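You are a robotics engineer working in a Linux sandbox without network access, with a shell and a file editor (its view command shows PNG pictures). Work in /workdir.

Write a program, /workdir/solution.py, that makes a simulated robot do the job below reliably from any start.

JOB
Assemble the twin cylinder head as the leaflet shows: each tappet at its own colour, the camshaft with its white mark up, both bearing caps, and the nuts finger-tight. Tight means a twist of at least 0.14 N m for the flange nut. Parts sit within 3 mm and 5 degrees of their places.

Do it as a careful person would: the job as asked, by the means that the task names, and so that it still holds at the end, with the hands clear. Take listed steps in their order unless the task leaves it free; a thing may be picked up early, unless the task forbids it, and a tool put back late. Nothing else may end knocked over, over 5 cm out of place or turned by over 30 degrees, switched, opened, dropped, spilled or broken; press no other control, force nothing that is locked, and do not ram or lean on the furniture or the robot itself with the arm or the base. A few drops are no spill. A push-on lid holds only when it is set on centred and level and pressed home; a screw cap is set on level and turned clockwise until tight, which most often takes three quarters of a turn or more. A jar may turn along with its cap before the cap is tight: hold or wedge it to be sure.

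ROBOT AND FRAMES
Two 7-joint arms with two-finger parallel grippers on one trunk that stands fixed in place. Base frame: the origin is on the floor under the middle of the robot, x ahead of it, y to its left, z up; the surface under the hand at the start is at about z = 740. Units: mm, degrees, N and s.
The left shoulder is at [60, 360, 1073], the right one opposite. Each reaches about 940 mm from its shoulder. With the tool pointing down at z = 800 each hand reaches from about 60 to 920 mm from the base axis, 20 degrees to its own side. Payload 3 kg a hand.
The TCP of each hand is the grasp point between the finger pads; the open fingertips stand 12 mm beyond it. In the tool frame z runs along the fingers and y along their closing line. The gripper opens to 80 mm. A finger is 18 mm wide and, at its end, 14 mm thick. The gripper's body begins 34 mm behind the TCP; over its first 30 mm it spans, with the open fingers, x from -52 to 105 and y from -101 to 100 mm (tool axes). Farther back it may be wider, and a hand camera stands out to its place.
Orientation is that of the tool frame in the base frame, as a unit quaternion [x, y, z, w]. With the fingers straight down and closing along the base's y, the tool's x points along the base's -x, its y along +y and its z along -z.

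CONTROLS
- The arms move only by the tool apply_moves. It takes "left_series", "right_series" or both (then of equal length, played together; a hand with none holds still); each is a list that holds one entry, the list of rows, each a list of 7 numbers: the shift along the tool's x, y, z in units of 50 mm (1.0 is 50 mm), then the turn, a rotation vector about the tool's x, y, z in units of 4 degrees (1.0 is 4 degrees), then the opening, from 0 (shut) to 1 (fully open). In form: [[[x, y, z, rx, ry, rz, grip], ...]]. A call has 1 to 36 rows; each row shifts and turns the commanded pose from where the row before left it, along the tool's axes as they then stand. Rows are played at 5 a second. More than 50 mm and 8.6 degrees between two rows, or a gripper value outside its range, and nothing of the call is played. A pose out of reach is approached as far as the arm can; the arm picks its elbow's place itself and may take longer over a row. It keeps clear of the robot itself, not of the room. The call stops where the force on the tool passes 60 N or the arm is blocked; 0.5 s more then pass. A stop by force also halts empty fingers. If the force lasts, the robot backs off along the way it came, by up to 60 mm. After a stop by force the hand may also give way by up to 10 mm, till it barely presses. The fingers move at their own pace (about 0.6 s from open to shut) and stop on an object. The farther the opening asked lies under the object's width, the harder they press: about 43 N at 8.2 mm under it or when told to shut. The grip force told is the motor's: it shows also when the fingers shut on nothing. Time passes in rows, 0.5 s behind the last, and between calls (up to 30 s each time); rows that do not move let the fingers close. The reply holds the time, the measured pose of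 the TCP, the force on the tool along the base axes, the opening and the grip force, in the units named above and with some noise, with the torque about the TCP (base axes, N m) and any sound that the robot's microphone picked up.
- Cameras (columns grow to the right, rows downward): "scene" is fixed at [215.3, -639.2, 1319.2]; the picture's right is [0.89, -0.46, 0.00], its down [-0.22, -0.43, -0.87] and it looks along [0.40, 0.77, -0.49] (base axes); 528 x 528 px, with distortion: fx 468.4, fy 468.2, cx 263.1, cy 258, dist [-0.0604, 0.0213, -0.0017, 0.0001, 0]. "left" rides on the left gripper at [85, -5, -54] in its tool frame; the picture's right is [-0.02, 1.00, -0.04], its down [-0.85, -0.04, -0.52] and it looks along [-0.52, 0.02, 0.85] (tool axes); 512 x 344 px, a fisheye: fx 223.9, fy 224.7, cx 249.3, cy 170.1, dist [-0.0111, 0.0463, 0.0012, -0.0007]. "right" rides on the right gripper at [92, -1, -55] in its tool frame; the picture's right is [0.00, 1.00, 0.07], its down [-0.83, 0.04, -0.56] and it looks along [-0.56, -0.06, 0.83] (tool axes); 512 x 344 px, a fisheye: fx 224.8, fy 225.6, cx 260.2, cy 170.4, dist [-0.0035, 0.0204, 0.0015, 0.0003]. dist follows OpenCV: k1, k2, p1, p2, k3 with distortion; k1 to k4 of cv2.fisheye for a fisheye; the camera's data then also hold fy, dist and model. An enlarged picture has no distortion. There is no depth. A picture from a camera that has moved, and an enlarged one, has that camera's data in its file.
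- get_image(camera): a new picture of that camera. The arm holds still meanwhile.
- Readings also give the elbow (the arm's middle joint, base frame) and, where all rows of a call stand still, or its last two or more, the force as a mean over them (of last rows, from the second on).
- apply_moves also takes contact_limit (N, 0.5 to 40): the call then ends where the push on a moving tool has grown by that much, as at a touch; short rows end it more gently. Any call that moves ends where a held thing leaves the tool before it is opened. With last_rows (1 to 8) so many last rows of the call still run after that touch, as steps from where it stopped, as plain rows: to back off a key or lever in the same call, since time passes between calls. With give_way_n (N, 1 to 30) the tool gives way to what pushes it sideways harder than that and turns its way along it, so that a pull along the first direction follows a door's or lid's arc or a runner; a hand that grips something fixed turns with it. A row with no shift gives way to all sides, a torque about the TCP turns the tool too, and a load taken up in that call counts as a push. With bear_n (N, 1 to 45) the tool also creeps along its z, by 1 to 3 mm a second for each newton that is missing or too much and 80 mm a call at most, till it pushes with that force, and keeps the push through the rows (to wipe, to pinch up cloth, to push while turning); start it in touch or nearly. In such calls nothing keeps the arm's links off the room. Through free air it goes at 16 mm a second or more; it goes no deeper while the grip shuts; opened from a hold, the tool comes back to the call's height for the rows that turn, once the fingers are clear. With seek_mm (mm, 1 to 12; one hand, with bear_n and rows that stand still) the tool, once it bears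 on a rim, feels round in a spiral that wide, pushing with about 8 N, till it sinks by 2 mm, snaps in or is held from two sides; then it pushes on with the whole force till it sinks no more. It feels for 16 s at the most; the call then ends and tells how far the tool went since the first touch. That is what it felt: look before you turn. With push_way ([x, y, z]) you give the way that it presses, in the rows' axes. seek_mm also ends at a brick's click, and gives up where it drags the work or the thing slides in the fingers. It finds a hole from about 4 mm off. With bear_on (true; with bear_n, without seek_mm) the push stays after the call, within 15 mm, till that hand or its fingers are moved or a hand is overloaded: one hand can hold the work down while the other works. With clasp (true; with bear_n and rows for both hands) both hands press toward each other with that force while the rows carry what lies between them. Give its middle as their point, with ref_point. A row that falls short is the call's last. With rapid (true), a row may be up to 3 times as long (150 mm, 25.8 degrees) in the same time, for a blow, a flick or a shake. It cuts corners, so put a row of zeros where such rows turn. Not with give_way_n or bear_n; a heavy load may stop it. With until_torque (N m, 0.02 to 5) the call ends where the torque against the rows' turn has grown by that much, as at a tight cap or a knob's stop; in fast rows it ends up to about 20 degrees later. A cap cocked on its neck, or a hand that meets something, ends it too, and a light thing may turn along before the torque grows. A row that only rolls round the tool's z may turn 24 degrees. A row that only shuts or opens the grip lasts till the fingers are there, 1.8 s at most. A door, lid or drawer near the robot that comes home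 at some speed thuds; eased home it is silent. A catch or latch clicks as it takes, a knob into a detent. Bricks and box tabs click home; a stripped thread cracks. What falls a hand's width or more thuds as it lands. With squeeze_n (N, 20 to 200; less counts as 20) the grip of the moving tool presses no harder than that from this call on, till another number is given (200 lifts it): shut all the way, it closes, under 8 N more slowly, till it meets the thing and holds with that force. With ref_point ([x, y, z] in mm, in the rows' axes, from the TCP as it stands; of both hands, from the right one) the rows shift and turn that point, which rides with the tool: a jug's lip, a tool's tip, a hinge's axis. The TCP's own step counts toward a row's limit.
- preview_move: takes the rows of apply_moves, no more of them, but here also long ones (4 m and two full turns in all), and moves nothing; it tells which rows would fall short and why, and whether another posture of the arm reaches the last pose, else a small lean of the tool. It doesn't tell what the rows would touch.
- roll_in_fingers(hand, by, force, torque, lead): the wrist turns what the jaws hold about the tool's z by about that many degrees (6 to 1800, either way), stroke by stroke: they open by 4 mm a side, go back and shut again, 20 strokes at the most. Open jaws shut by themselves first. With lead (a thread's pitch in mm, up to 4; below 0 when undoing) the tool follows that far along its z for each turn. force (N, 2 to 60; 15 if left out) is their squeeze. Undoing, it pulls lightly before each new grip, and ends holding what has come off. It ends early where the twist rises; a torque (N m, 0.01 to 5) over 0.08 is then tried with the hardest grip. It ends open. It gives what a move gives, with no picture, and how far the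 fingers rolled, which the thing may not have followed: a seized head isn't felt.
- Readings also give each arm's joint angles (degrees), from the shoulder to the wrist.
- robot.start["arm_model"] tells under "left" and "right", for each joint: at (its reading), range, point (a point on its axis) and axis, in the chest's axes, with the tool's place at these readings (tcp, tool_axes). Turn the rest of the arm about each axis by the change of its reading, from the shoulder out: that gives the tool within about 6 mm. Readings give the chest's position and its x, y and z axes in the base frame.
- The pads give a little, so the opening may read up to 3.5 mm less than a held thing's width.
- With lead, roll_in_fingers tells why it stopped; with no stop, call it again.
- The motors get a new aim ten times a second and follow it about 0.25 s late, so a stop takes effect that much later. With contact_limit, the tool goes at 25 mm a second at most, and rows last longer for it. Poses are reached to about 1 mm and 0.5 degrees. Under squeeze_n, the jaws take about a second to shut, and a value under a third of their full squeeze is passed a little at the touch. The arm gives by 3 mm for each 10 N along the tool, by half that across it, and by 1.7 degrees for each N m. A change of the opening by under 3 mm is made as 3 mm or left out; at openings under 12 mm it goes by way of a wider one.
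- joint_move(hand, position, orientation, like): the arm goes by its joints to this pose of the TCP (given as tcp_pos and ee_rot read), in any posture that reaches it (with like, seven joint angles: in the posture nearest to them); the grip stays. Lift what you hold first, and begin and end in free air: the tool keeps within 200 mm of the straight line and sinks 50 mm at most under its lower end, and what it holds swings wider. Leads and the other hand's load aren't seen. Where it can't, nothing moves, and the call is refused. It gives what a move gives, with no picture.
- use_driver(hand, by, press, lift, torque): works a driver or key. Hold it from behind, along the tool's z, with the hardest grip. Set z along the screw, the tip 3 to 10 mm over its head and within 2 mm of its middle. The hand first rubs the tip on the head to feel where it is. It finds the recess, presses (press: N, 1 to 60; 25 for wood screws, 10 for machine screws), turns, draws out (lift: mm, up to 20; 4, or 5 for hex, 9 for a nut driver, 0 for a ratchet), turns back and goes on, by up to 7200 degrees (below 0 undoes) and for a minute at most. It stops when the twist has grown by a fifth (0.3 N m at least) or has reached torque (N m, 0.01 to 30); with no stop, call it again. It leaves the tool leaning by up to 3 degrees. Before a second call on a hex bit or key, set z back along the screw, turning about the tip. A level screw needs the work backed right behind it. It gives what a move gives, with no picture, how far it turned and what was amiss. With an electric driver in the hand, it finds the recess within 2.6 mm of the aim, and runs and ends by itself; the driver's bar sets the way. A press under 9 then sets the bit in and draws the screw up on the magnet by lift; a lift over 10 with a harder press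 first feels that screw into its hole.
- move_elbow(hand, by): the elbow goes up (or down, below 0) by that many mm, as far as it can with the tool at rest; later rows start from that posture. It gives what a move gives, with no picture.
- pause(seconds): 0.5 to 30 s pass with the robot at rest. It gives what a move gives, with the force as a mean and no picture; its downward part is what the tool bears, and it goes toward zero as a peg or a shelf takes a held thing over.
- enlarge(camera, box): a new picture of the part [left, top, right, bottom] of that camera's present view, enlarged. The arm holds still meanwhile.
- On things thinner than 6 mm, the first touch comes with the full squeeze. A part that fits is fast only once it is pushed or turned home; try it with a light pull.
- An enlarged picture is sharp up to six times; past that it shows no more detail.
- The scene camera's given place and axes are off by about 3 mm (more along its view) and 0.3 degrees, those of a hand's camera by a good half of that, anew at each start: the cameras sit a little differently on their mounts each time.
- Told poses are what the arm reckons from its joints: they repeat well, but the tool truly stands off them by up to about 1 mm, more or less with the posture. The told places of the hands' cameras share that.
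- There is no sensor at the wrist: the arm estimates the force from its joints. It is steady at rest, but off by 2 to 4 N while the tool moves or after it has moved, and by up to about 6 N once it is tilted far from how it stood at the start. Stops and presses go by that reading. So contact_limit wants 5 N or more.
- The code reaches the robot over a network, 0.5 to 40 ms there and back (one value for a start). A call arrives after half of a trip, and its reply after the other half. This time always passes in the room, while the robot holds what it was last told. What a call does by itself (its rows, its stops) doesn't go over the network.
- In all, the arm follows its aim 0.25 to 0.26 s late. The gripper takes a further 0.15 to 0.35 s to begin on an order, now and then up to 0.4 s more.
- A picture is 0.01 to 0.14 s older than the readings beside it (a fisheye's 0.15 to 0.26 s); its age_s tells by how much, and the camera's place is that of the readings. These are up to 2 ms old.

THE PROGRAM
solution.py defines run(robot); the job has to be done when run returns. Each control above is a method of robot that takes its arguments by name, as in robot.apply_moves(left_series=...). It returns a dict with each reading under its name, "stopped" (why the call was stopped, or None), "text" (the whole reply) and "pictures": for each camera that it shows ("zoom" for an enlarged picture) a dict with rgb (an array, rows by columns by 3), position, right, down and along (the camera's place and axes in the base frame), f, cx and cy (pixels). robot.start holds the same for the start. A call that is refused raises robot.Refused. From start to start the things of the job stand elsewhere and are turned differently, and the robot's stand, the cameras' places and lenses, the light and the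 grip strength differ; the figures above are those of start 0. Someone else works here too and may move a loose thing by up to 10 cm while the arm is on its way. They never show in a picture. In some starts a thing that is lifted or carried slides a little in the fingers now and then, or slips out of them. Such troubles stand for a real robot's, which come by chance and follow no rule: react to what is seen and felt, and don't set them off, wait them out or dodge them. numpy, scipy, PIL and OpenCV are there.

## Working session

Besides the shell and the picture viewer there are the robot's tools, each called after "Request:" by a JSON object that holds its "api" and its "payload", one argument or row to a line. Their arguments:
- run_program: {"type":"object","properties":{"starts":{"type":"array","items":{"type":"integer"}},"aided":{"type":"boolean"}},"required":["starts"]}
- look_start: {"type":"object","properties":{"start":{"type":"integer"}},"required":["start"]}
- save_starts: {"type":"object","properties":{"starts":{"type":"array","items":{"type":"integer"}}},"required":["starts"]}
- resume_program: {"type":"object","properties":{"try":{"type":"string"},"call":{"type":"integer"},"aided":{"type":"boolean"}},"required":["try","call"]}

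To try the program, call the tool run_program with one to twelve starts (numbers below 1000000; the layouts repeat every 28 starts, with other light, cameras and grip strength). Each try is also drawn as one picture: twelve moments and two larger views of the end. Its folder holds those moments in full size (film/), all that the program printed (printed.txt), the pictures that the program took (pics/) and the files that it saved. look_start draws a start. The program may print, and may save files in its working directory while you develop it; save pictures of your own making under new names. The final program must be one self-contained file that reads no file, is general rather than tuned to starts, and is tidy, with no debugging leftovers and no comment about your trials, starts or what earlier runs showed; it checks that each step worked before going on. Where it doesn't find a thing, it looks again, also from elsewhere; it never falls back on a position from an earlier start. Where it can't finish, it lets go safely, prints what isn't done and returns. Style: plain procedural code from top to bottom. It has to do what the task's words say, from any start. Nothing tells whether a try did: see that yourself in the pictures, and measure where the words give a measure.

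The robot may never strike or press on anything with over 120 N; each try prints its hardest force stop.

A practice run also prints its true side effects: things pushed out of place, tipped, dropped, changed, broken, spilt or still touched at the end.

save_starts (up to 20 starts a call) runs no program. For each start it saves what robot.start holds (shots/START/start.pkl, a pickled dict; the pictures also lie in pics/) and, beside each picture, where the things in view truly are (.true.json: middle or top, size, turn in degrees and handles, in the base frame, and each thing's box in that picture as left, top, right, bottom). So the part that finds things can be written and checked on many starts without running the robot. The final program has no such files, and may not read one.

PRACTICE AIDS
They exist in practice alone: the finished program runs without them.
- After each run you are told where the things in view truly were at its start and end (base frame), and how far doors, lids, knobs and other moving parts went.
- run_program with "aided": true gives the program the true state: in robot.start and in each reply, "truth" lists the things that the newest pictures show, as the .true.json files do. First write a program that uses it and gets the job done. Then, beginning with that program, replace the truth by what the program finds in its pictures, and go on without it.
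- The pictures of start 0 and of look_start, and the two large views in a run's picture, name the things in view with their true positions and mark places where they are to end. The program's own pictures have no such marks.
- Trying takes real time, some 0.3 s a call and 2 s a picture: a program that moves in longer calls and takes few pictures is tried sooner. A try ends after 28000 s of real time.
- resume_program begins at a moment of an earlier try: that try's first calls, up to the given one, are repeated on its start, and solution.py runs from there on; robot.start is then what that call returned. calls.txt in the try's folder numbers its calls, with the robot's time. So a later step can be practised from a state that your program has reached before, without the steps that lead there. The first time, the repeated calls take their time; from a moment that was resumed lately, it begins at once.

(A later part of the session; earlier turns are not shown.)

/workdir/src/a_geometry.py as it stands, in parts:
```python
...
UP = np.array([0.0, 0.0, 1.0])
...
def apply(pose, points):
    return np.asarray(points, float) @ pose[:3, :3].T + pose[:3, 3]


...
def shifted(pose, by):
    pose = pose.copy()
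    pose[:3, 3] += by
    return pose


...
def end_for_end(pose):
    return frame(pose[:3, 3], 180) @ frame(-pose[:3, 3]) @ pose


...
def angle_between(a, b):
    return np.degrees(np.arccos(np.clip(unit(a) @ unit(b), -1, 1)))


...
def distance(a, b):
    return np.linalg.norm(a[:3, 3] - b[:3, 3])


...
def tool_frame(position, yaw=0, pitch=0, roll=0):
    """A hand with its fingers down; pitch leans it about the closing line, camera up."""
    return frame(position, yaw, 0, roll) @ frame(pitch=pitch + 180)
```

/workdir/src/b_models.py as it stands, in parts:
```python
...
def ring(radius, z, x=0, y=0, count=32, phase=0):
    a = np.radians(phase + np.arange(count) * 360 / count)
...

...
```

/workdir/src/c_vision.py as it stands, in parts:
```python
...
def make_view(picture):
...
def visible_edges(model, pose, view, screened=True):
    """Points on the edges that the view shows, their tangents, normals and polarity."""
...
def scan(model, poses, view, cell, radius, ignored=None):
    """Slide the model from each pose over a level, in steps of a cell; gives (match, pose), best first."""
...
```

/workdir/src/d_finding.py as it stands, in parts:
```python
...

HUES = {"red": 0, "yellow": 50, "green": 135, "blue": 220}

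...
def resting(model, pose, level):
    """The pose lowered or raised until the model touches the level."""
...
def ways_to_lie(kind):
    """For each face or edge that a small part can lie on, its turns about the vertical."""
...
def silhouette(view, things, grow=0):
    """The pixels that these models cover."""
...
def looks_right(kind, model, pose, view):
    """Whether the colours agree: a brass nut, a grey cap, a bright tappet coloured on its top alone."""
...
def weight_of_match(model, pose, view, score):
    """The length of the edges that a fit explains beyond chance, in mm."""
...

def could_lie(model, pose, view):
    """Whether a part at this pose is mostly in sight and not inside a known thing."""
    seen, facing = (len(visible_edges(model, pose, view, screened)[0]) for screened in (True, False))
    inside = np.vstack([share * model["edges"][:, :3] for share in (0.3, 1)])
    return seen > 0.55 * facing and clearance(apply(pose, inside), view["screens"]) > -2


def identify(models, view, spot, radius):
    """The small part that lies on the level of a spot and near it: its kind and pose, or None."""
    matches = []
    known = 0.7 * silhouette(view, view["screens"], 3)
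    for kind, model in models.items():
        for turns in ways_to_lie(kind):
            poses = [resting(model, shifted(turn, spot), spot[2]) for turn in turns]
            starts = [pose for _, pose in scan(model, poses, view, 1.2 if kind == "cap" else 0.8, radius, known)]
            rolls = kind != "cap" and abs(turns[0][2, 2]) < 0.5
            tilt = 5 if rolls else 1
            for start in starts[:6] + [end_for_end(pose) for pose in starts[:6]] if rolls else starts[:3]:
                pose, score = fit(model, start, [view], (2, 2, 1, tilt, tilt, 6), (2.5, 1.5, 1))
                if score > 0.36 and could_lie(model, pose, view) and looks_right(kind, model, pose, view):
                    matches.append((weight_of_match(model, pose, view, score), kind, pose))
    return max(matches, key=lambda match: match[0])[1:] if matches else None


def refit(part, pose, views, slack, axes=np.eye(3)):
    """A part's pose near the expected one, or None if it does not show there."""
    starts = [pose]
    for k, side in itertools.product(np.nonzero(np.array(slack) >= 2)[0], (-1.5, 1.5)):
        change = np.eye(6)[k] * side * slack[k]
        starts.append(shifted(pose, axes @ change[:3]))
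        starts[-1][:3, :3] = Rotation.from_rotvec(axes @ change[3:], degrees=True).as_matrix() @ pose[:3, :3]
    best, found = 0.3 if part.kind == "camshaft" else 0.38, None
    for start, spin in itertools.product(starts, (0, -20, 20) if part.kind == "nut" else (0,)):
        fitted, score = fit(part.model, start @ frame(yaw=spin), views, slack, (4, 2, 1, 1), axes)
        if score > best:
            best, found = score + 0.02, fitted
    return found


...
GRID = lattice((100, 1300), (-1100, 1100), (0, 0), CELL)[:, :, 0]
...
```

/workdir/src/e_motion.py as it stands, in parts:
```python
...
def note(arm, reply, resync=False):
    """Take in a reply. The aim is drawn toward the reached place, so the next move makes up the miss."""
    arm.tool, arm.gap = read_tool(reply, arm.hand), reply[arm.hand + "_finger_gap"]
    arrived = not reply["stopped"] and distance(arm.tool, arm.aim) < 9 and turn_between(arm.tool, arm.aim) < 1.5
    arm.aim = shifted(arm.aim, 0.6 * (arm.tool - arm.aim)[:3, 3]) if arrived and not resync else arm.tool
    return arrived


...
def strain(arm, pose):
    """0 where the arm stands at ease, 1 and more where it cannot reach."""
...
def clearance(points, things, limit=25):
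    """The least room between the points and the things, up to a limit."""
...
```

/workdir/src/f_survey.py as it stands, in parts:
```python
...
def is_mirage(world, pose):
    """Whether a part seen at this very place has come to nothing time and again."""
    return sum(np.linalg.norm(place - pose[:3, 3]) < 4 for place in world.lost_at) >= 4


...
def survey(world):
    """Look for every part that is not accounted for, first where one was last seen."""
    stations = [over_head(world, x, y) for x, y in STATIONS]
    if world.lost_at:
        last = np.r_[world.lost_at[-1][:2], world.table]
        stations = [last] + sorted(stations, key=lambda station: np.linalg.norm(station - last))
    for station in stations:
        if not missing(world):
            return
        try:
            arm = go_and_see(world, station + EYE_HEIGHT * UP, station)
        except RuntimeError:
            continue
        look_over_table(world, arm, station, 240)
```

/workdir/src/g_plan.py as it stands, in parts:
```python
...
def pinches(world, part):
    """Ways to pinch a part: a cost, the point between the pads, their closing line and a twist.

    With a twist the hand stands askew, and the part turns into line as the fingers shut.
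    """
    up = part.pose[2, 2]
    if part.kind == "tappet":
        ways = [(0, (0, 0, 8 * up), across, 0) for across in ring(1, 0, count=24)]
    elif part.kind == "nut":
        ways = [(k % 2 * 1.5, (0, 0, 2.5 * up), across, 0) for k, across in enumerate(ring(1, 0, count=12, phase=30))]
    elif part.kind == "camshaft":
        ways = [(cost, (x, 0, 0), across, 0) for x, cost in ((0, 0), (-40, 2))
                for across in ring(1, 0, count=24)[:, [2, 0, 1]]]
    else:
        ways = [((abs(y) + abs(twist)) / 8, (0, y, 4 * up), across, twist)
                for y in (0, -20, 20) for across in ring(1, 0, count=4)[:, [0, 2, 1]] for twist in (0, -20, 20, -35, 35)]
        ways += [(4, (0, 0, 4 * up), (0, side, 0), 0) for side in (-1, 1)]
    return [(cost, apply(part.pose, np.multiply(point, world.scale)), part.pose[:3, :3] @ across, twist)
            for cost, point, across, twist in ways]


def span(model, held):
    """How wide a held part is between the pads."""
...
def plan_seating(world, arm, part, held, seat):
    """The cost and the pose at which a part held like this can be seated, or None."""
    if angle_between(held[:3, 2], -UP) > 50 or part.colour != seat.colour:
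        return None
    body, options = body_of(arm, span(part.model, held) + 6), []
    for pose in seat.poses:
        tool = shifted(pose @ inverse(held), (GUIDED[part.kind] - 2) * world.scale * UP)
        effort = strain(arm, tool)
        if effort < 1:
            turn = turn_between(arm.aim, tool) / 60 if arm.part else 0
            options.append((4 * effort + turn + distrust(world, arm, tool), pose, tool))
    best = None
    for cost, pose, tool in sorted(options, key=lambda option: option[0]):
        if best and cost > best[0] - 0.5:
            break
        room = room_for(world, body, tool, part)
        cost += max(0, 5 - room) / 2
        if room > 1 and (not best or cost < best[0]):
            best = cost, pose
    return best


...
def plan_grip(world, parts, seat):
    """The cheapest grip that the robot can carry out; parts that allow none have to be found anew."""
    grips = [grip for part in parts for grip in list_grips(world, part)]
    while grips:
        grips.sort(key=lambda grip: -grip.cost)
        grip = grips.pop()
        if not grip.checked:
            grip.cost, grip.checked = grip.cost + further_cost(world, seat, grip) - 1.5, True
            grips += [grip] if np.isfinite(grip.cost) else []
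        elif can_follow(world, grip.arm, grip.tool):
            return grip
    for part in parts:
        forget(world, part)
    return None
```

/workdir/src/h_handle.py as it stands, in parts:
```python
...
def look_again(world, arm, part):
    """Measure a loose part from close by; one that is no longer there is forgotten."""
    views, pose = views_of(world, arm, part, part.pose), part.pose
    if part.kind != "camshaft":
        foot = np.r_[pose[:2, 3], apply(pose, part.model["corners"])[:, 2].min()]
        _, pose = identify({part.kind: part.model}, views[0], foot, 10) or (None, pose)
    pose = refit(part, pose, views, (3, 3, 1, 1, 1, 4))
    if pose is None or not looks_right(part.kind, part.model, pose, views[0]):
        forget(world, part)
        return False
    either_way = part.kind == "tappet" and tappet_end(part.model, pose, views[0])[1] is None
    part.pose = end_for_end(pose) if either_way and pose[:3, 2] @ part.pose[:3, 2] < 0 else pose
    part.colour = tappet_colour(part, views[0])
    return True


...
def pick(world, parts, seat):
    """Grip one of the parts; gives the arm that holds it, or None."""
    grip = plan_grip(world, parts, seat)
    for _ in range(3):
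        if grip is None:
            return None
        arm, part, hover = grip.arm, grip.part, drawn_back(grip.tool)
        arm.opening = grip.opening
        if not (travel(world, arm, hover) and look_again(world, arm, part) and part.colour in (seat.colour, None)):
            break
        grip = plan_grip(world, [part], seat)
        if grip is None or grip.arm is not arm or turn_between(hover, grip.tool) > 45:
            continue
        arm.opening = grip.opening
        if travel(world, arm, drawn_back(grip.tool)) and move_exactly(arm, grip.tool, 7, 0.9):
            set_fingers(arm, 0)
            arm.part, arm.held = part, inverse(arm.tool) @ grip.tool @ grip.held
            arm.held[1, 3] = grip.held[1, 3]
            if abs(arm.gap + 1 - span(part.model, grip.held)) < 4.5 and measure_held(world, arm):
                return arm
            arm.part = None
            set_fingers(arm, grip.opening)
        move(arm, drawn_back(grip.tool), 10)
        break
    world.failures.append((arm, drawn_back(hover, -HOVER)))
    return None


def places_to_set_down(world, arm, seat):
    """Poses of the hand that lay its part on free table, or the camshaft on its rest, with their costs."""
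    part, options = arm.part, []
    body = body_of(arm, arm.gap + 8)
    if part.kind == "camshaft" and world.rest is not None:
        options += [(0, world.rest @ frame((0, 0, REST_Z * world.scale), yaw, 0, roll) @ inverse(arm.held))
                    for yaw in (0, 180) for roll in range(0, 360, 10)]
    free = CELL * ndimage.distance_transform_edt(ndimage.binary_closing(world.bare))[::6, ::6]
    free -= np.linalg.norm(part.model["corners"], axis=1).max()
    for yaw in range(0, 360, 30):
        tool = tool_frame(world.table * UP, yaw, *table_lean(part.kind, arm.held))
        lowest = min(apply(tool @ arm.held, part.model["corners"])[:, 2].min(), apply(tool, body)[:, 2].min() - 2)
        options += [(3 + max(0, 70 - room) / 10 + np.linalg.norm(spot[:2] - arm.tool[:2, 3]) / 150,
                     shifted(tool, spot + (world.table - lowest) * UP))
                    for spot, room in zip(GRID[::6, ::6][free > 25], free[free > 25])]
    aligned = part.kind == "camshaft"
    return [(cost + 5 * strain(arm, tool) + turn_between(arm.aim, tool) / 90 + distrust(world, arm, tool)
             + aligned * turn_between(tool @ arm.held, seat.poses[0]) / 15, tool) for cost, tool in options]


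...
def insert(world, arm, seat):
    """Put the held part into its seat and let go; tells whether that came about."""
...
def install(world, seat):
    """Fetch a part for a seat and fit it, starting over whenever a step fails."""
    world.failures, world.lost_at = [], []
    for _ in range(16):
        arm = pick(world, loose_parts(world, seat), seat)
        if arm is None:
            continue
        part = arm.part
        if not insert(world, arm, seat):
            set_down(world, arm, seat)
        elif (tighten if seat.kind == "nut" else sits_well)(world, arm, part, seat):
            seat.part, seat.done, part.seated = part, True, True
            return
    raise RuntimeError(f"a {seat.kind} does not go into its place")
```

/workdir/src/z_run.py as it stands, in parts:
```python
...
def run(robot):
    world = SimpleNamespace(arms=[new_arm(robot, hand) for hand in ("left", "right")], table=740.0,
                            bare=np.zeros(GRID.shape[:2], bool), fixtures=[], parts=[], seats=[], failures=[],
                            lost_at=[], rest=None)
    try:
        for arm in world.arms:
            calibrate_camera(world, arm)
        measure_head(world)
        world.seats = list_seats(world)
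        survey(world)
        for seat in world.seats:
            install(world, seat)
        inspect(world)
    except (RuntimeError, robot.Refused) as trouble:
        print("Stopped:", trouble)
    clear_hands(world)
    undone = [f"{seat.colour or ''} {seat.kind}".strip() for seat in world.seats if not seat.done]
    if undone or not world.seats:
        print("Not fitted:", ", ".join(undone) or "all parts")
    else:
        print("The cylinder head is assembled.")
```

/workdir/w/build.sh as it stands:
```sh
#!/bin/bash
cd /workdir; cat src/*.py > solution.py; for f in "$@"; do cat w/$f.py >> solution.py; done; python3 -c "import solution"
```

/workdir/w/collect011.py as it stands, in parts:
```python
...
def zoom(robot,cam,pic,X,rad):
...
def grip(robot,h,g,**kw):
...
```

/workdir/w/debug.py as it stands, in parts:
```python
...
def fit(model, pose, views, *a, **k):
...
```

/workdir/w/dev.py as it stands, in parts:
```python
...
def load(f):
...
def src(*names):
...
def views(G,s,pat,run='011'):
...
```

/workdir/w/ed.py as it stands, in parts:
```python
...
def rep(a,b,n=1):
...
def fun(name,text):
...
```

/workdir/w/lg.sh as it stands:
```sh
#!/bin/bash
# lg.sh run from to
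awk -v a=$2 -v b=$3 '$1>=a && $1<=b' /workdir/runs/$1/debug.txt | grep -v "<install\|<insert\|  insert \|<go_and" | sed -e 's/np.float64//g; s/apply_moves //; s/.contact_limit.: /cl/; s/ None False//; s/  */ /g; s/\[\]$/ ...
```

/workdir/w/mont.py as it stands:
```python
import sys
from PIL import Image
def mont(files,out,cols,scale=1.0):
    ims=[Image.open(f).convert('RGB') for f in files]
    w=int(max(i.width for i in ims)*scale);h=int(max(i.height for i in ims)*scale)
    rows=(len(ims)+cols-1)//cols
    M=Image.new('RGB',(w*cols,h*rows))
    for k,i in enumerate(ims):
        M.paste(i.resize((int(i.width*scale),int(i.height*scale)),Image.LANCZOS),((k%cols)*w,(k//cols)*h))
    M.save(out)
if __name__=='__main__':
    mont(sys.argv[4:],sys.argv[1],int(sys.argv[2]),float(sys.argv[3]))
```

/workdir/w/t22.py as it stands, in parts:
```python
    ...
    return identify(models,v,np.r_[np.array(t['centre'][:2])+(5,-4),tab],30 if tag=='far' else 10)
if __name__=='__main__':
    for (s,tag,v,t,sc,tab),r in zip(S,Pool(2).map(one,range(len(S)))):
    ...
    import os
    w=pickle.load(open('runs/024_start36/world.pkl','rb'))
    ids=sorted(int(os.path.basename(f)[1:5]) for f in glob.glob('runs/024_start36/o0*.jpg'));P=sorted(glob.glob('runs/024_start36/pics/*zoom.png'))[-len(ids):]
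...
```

```bash
cd /workdir && w/lg.sh 025_start31 230 335 230 | grep "fit_cam\|forget\|preview" | sed 's/fit_camshaft.*->/fit/' | cut -c1-150; w/ev.sh 025_start38 190 545 125 | grep -v "set_down\|line_up -> None\|cl8\|id 10\|shut 19\|pause" | awk '!($3=="plan" && p=="plan"){print} {p=$3}'
```

```text
 247 379 forget {camshaft P([550.1 154.6 776.4] y-89.6 t1.1) False None} -> None 
 251 385 fit (P([550.1 152.3 774.8] y-89.2 t66.3),0.48) [3.9s]
 265 419 forget {camshaft P([549.7 152.7 776.6] y-89.2 t66.7) False None} -> None 
 269 427 fit (P([550.2 154.4 775.4] y84.7 t92.5),0.47) [3.7s]
 284 456 forget {camshaft P([550. 153.2 776.9] y-89.5 t70.2) False None} -> None 
 291 463 fit (P([550.2 153.7 775.7] y85.8 t95.4),0.45) [3.5s]
 306 492 forget {camshaft P([549.9 154.2 777.1] y-89.9 t70.0) False None} -> None 
 310 496 fit (P([738. 68.3 850.3] y170.6 t175.8),0.23) [3.1s]
 314 503 fit (P([550.1 154.6 775.6] y-89.2 t45.1),0.46) [1.7s]
 329 531 forget {camshaft P([550.3 152.7 777. ] y-89.3 t20.2) False None} -> None 
 333 535 fit (P([549.8 153.3 775.7] y-89.4 t22.3),0.45) [1.9s]
 192 287 forget {camshaft P([552 145 763] y-76 t0.2) False None} -> None 
 192 287 FORCED DROP camshaft
 192 287 install seat[726 187 845 ]
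 198 305 plan right P([551 144 764] y103 t177.6) w30 c59 [2.2s]
 213 335 forget {camshaft P([552 143 763] y103 t140.1) False None} -> None 
 219 344 plan right P([553 143 765] y-76 t166.1) w30 c57 [1.4s]
 233 374 forget {camshaft P([552 144 764] y103 t130.1) False None} -> None 
 238 378 plan right P([553 144 763] y-75 t176.2) w30 c45 [1.5s]
 252 408 forget {camshaft P([551 143 764] y104 t100.2) False None} -> None 
 257 412 plan right P([553 143 763] y-75 t179.3) w30 c28 [1.5s]
 268 433 * {} [552.9, 143.8, 812] F [-2.6, -1.4, -0] gap 0 ['row 6 (right hand): the held thing left the tool']
 268 433 travel right P([550 143 799] y-76 t154.7) -> False 
 268 433 forget {camshaft P([553 143 763 ] y-76 t74.7) False None} -> None 
 274 448 plan left P([554 141 766] y-75 t155.3) w32 c9 
 281 461 shut 20.0
 295 479 err camshaft -> (-0.04,4.72) [2.2s]
 295 479 <sits_well -> False [2.2s]
 296 479 plan left P([727 187 849] y-76 t167.1) w30 c2 
 320 508 err camshaft -> (-0.12,1.21) [2.2s]
 321 508 plan left P([667 -9 749] y-82 t179.8) w29 c0 
 333 532 forget {cap P([668 -8 739] y7 t0.2) False None} -> None 
 333 532 FORCED DROP cap
 333 532 install seat[704 277 854 ]
 337 538 id 30 -> (cap,P([638 37 741 ] y85 t90.1)) [1.1s]
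 339 545 plan right P([ 816 -199 749 ] y-84 t180.0) w29 c16 [1.3s]
 351 572 forget {cap P([ 700 -289 740] y-0 t0.3) False None} -> None 
 355 575 id 30 -> (cap,P([ 701 -289 740] y-179 t0.0)) [1.0s]
 356 575 plan right P([ 701 -289 749] y-89 t180.0) w29 c10 [1.5s]
 368 600 forget {cap P([ 699 -290 740] y0 t0.2) False None} -> None 
 372 604 id 30 -> (cap,P([ 700 -290 740 ] y1 t0.1)) [1.1s]
 373 604 plan right P([ 700 -290 749] y-88 t179.9) w29 c10 [1.4s]
 385 629 forget {cap P([ 699 -290 740] y0 t0.1) False None} -> None 
 389 633 id 30 -> (cap,P([ 700 -290 740 ] y-179 t0.0)) [1.0s]
 390 633 plan right P([ 700 -290 749] y-89 t180.0) w29 c10 [1.4s]
 402 657 forget {cap P([ 699 -289 740] y-0 t0.1) False None} -> None 
 406 661 id 30 -> (cap,P([ 699 -289 740] y-179 t0.0)) 
 407 661 id 30 -> (nut,P([ 720 -154 738] y1 t0.1)) [1.1s]
 411 666 id 30 -> (cap,P([ 700 -290 739] y0 t0.6)) [1.1s]
 412 666 id 30 -> (cap,P([ 700 -290 740] y0 t0.7)) [1.1s]
 413 666 id 30 -> (nut,P([ 721 -155 738] y-0 t0.0)) [1.0s]
 417 673 id 30 -> (cap,P([ 699 -289 740 ] y-0 t0.7)) [1.1s]
 418 673 id 30 -> (cap,P([ 700 -289 739] y-180 t0.6)) [1.0s]
 420 673 id 30 -> (nut,P([ 721 -154 738] y44 t0.2)) [1.1s]
 425 673 preview: right hand would fall short: row 14, 15, 16, 17 (row 14: joint 7 at its end (1 is at the shoulder); short b
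 429 686 id 30 -> (cap,P([ 699 -290 740] y0 t1.0)) [1.2s]
 434 692 id 30 -> (nut,P([ 721 -154 738] y0 t0.1)) [1.1s]
 438 692 preview: right hand would fall short: row 16, 17, 18, 19 (row 16: joint 7 at its end (1 is at the shoulder); short b
 442 702 id 30 -> (nut,P([ 722 -155 738] y1 t0.2)) [1.2s]
 443 702 preview: right hand would fall short: row 4, 5, 6, 7, 8, 9 (row 4: joint 7 at its end (1 is at the shoulder); short 
 444 702 preview: right hand would fall short: row 5, 6, 7, 8, 9 (row 5: joint 7 at its end (1 is at the shoulder); short by 
 448 706 id 30 -> (cap,P([1201 -270 741] y72 t90.1)) 
 450 715 plan left P([638 37 746] y15 t179.9) w34 c35 [1.7s]
 456 731 shut 9.1
 458 735 <pick -> None [3.7s]
 460 743 plan right P([618 40 746] y-4 t179.8) w27 c35 [1.7s]
 466 760 shut 8.8
 468 764 <pick -> None [3.6s]
 469 764 plan right P([640 35 746] y30 t179.8) w34 c35 [1.7s]
 475 777 shut 9.1
 477 781 <pick -> None [3.7s]
 479 790 plan left P([641 31 746] y-167 t179.8) w27 c35 [1.9s]
 485 807 shut 9.6
 487 812 <pick -> None [4.4s]
 488 812 plan left P([641 26 748] y-152 t156.0) w27 c35 [1.9s]
 494 826 shut 8.8
 496 830 <pick -> None [4.0s]
 497 830 plan left P([644 23 745] y-164 t180.0) w27 c34 [1.7s]
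 503 842 shut 9.0
 505 846 <pick -> None [4.0s]
 506 846 plan left P([646 19 746] y-163 t179.9) w27 c37 [2.0s]
 512 861 shut 17.3
 519 877 forget {cap P([521 375 753] y119 t62.6) False None} -> None 
 523 885 id 30 -> (cap,P([516 376 740] y112 t89.9)) 
 524 885 plan left P([514 382 747] y112 t138.0) w80 c17 
 530 899 shut 72.6
 533 902 * {} [515.2, 381.8, 881] F [-1.4, 1.7, 0] gap 22 ['row 7 (left hand): the held thing left the tool']
 533 902 travel left P([702 284 904] y-75 t139.1) -> False 
 534 902 measure_held left -> False 
 537 913 measure_held left -> False 
 537 913 forget {cap P([704 276 898] y-75 t0.2) False None} -> None 
 541 918 id 30 -> (cap,P([528 368 741 ] y89 t89.6)) [1.1s]
 542 918 plan left P([528 372 748] y-90 t156.0) w80 c27 
```

```bash
cd /workdir && w/lg.sh 025_start40 0 200 140 | grep -A14 FORCED | grep "identify"; w/lg.sh 025_start33 295 330 140 | grep "identify\|refit\|look_ag"
```

```text
 68 85 identify [470.1 9.61 747.41] 30 -> None 
 69 85 identify [463.55 258.85 747.41] 30 -> None [1.0s]
 70 85 identify [416.68 265.89 747.41] 30 -> None 
 71 85 identify [470.29 -57.05 747.41] 30 -> None [1.0s]
 72 85 identify [ 438.85 -154.06 747.41] 30 -> None [1.1s]
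 73 85 identify [471.12 144.68 747.41] 30 -> None 
 77 95 identify [427.38 300.64 747.41] 30 -> None 
 78 95 identify [396.3 315.98 747.41] 30 -> None 
 295 450 refit cap 0.57 (([1.89,-0.03,1.87]),([0.16,-0.16,-0.18]))
 304 462 refit cap 0.61 (([0.06,0.16,-1.62]),([-0.67,0.43,-0.37]))
 308 476 identify [730.25 638.39 733.75] 10 -> None 
 308 476 refit cap 0.00 None
 308 476 look_again left {cap P([730.2 638.4 744.4] y5.2 t90.2) False None} -> False 
 312 484 identify [ 423.26 -242.18 733.82] 30 -> None [1.1s]
 313 484 identify [ 452.85 -238.67 733.82] 30 -> None [1.0s]
 314 484 identify [ 418.37 -175.87 733.82] 30 -> None 
 315 484 identify [442.31 17.56 733.82] 30 -> None 
 316 484 identify [ 423.54 -116.36 733.82] 30 -> None 
 317 484 identify [430.41 -63.84 733.82] 30 -> None 
 321 494 identify [444.24 25.86 733.82] 30 -> None 
 322 494 identify [436.9 -21.72 733.82] 30 -> None [1.0s]
 327 505 identify [ 447.13 -247.35 733.82] 30 -> None [1.1s]
 328 505 identify [ 426.1 -238.3 733.82] 30 -> None [1.1s]
 329 505 identify [ 418.66 -182.56 733.82] 30 -> None [1.1s]
 330 505 identify [ 349.66 -255.53 733.82] 30 -> None [1.0s]
```

```bash
cd /workdir && rm -f w/m.png; R=runs/025_start40; S=runs/025_start33; n=$(grep "identify.*730.2" $S/debug.txt | head -1 | awk '{printf "%04d",$1}'); python3 w/mont.py w/m.png 3 0.7 $R/o0078.jpg $S/o0313.jpg $S/o0327.jpg $S/o$n.jpg runs/025_start38/o0448.jpg $R/o0069.jpg
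```

```text
(no output)
```

View /workdir/w/m.png

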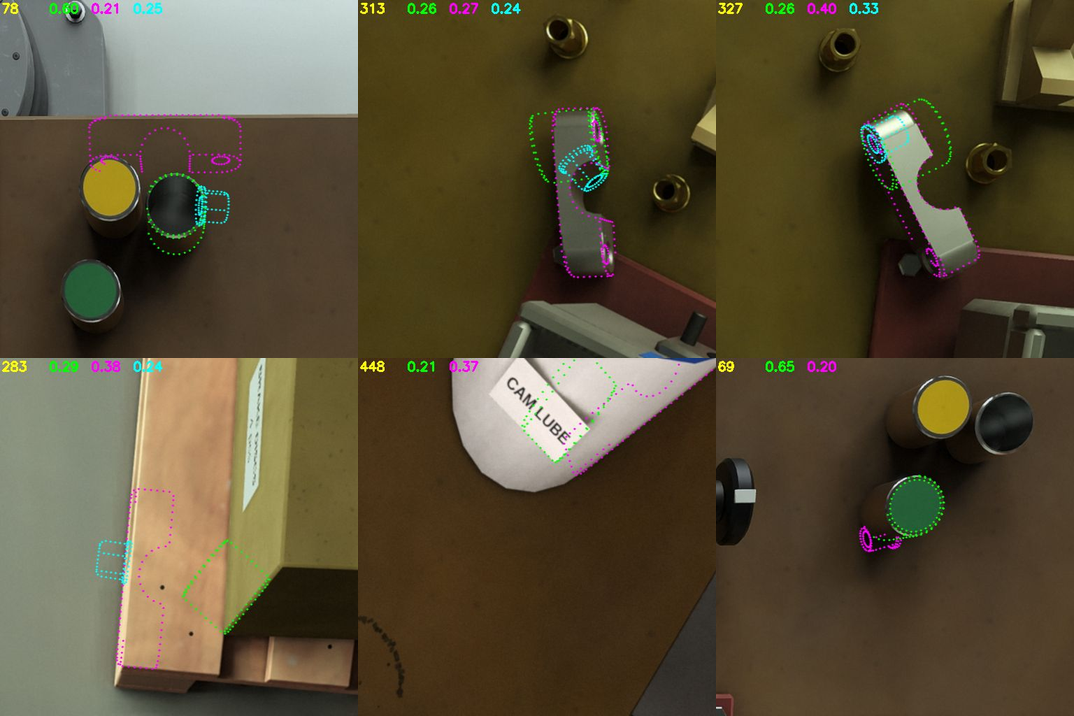

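```bash
cd /workdir && python3 - <<'E'
import sys; sys.path.insert(0,'w')
from ed import *
fun('could_lie','''
def could_lie(model, pose, view):
    """Whether a part at this pose is mostly in sight and not inside a known thing."""
    seen, facing = (len(visible_edges(model, pose, view, screened)[0]) for screened in (True, False))
    return seen > 0.55 * facing and clearance(apply(pose, 0.5 * model["edges"][:, :3]), view["screens"]) > 0


def settle(kind, model, start, view):
    """Fit a part from a pose in which it lies flat; it may turn out to be propped up on something."""
    tilt = 5 if rolls(kind, start) else 1
    pose, score = fit(model, start, [view], (2, 2, 1, tilt, tilt, 6), (2.5, 1.5, 1))
    if 0.22 < score < 0.55:
        propped, better = fit(model, pose, [view], (4, 4, 5, 10, 10, 6), (5, 3, 2, 1.5, 1))
        if better - 0.1 > score:
            return propped, better - 0.1
    return pose, score


def rolls(kind, pose):
    return kind != "cap" and abs(pose[2, 2]) < 0.5
''')
fun('identify','''
def identify(models, view, spot, radius):
    """The small part that lies on the level of a spot and near it: its kind and pose, or None."""
    matches = []
    known = 0.7 * silhouette(view, view["screens"], 3)
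    for kind, model in models.items():
        for turns in ways_to_lie(kind):
            poses = [resting(model, shifted(turn, spot), spot[2]) for turn in turns]
            best = [pose for _, pose in scan(model, poses, view, 1.2 if kind == "cap" else 0.8, radius, known)[:6]]
            for start in best + [end_for_end(pose) for pose in best] if rolls(kind, turns[0]) else best[:4]:
                pose, score = settle(kind, model, start, view)
                if score > LEAST_SCORE[kind] and could_lie(model, pose, view) and looks_right(kind, model, pose, view):
                    matches.append((weight_of_match(model, pose, view, score), kind, pose))
    return max(matches, key=lambda match: match[0])[1:] if matches else None
''')
rep('''HUES = {''','''LEAST_SCORE = {"tappet": 0.39, "camshaft": 0.3, "cap": 0.41, "nut": 0.34}
HUES = {''')
rep('best, found = 0.3 if part.kind == "camshaft" else 0.38, None','best, found = LEAST_SCORE[part.kind], None')
fun('forget','''
def forget(world, part, doubtful=False):
    world.parts = [other for other in world.parts if other is not part]
    world.last_seen = np.r_[part.pose[:2, 3], world.table]
    if doubtful:
        world.doubts.append(part.pose)
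''')
rep('sum(np.linalg.norm(place - pose[:3, 3]) < 4 for place in world.lost_at) >= 4','sum(distance(doubt, pose) < 6 for doubt in world.doubts) >= 3')
rep('''    if world.lost_at:
        last = np.r_[world.lost_at[-1][:2], world.table]
        stations = [last] + sorted(stations, key=lambda station: np.linalg.norm(station - last))
''','''    if world.last_seen is not None:
        stations = sorted(stations + [world.last_seen], key=lambda at: np.linalg.norm(at - world.last_seen))
''')
rep('world.failures, world.lost_at = [], []','world.failures, world.doubts = [], []')
rep('lost_at=[], rest=None','doubts=[], rest=None, last_seen=None')
rep('''    for part in parts:
        forget(world, part)''','''    for part in parts:
        forget(world, part, doubtful=True)''')
rep('''pose, views[0]):
        forget(world, part)''','''pose, views[0]):
        forget(world, part, doubtful=True)''')
rep('''        ways = [((abs(y) + abs(twist)) / 8, (0, y, 4 * up), across, twist)
                for y in (0, -20, 20) for across in ring(1, 0, count=4)[:, [0, 2, 1]] for twist in (0, -20, 20, -35, 35)]
''','''        ways = [((abs(y) + abs(twist)) / 8, (0, y, 4 * up), across, twist)
                for across in ring(1, 0, count=4)[:, [0, 2, 1]] for twist in (0, -20, 20, -35, 35)
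                for y in ((-20, 20) if abs(across[2]) > 0.5 else (0, -20, 20))]
''')
rep('if abs(arm.gap + 1 - span(part.model, grip.held)) < 4.5 and','if arm.gap < span(part.model, grip.held) + 3.5 and')
rep('''    arrived = not reply''','''    if "left the tool" in (reply["stopped"] or ""):
        arm.gap = 0.0
    arrived = not reply''')
rep('''        if effort < 1:
            turn =''','''        if effort < (1.4 if arm.part else 1):
            turn =''')
rep('''        options += [(3 + max(0, 70 - room) / 10 + np.linalg.norm(spot[:2] - arm.tool[:2, 3]) / 150,
                     shifted(tool, spot + (world.table - lowest) * UP))
                    for spot, room in zip(GRID[::6, ::6][free > 25], free[free > 25])]
''','''        options += [(cost, shifted(tool, spot + (world.table - lowest) * UP)) for cost, spot in spots]
''')
rep('''    for yaw in range(0, 360, 30):
        tool = tool_frame(world.table''','''    spots = [(3 + max(0, 70 - room) / 10 + np.linalg.norm(spot[:2] - arm.tool[:2, 3]) / 150
              + 4 * max(strain(hand, tool_frame(spot + world.table * UP)) for hand in world.arms), spot)
             for spot, room in zip(GRID[::6, ::6][free > 25], free[free > 25])]
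    for yaw in range(0, 360, 30):
        tool = tool_frame(world.table''')
E
cat > w/t23.py <<'E'
from set import *
import os
G=src();globals().update(G);ims=[]
def view_of(run,n):
    w=pickle.load(open(f'runs/{run}/world.pkl','rb'))
    ids=sorted(int(os.path.basename(f)[1:5]) for f in glob.glob(f'runs/{run}/o[0-9]*.jpg'));P=sorted(glob.glob(f'runs/{run}/pics/*zoom.png'))[-len(ids):]
    v=make_view(load(P[ids.index(n)]));v['screens']=w.fixtures;return w,v
if __name__=='__main__':
  for run,n,c in(('025_start33',313,(452,-238)),('025_start33',327,(447,-247)),('025_start33',283,(730,638)),('025_start38',448,(1201,-270)),('024_start36',75,(655,222)),('019_start3',270,(678,-257)),('019_start3',274,(679,-257)),('019_start3',279,(675,-251)),('019_start3',54,(708,-124)),('019_start3',253,(705,-122))):
    w,v=view_of(run,n);r=identify({k:w.models[k] for k in('tappet','cap','nut')},v,np.r_[c,w.table],30);print(n,r and (r[0],r[1][:3,3],angle_between(r[1][:3,2],UP).round()))
E
export OMP_NUM_THREADS=1 OPENBLAS_NUM_THREADS=1; time python3 w/t23.py; python3 w/t22.py all old | head -20
```

```text
313 ('cap', array([ 449.3 , -227.99,  746.97]), np.float64(85.0))
327 ('cap', array([ 451.  , -231.75,  744.66]), np.float64(85.0))
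283 None
448 None
75 None
270 ('nut', array([ 667.72, -255.83,  754.93]), np.float64(93.0))
274 ('nut', array([ 667.66, -254.86,  754.98]), np.float64(93.0))
279 ('nut', array([ 667.08, -255.5 ,  754.92]), np.float64(91.0))
54 ('nut', array([ 702.53, -122.87,  753.68]), np.float64(180.0))
253 ('nut', array([ 702.9 , -122.46,  753.99]), np.float64(0.0))
29 far blue tappet 90 ('tappet', array([ 20.  , -24.57,  -0.55]), np.float64(-0.9999628163734277))
29 far blue tappet 90 ('tappet', array([ 19.82, -24.11,  -1.04]), np.float64(-0.9999757095369644))
3 hover red tappet 0 None
5 hover red tappet 0 None
6 far flange nut 0 ('cap', array([  0.53, -39.43,   1.45]), np.float64(0.9999304393156193))
10 hover flange nut 0 None
324
75 None
78 [  0.54   0.84   0.01 633.67 405.06 757.31]
84 [  0.54   0.84   0.01 633.57 404.89 757.  ]
129 [  0.49   0.87  -0.02 494.16 410.58 757.43]
135 [  0.5    0.87   0.01 494.29 412.64 757.41]
real	0m10.889s
user	0m10.782s
sys	0m0.080s
```

```bash
cd /workdir && w/build.sh quick debug
```

```text
(no output)
```

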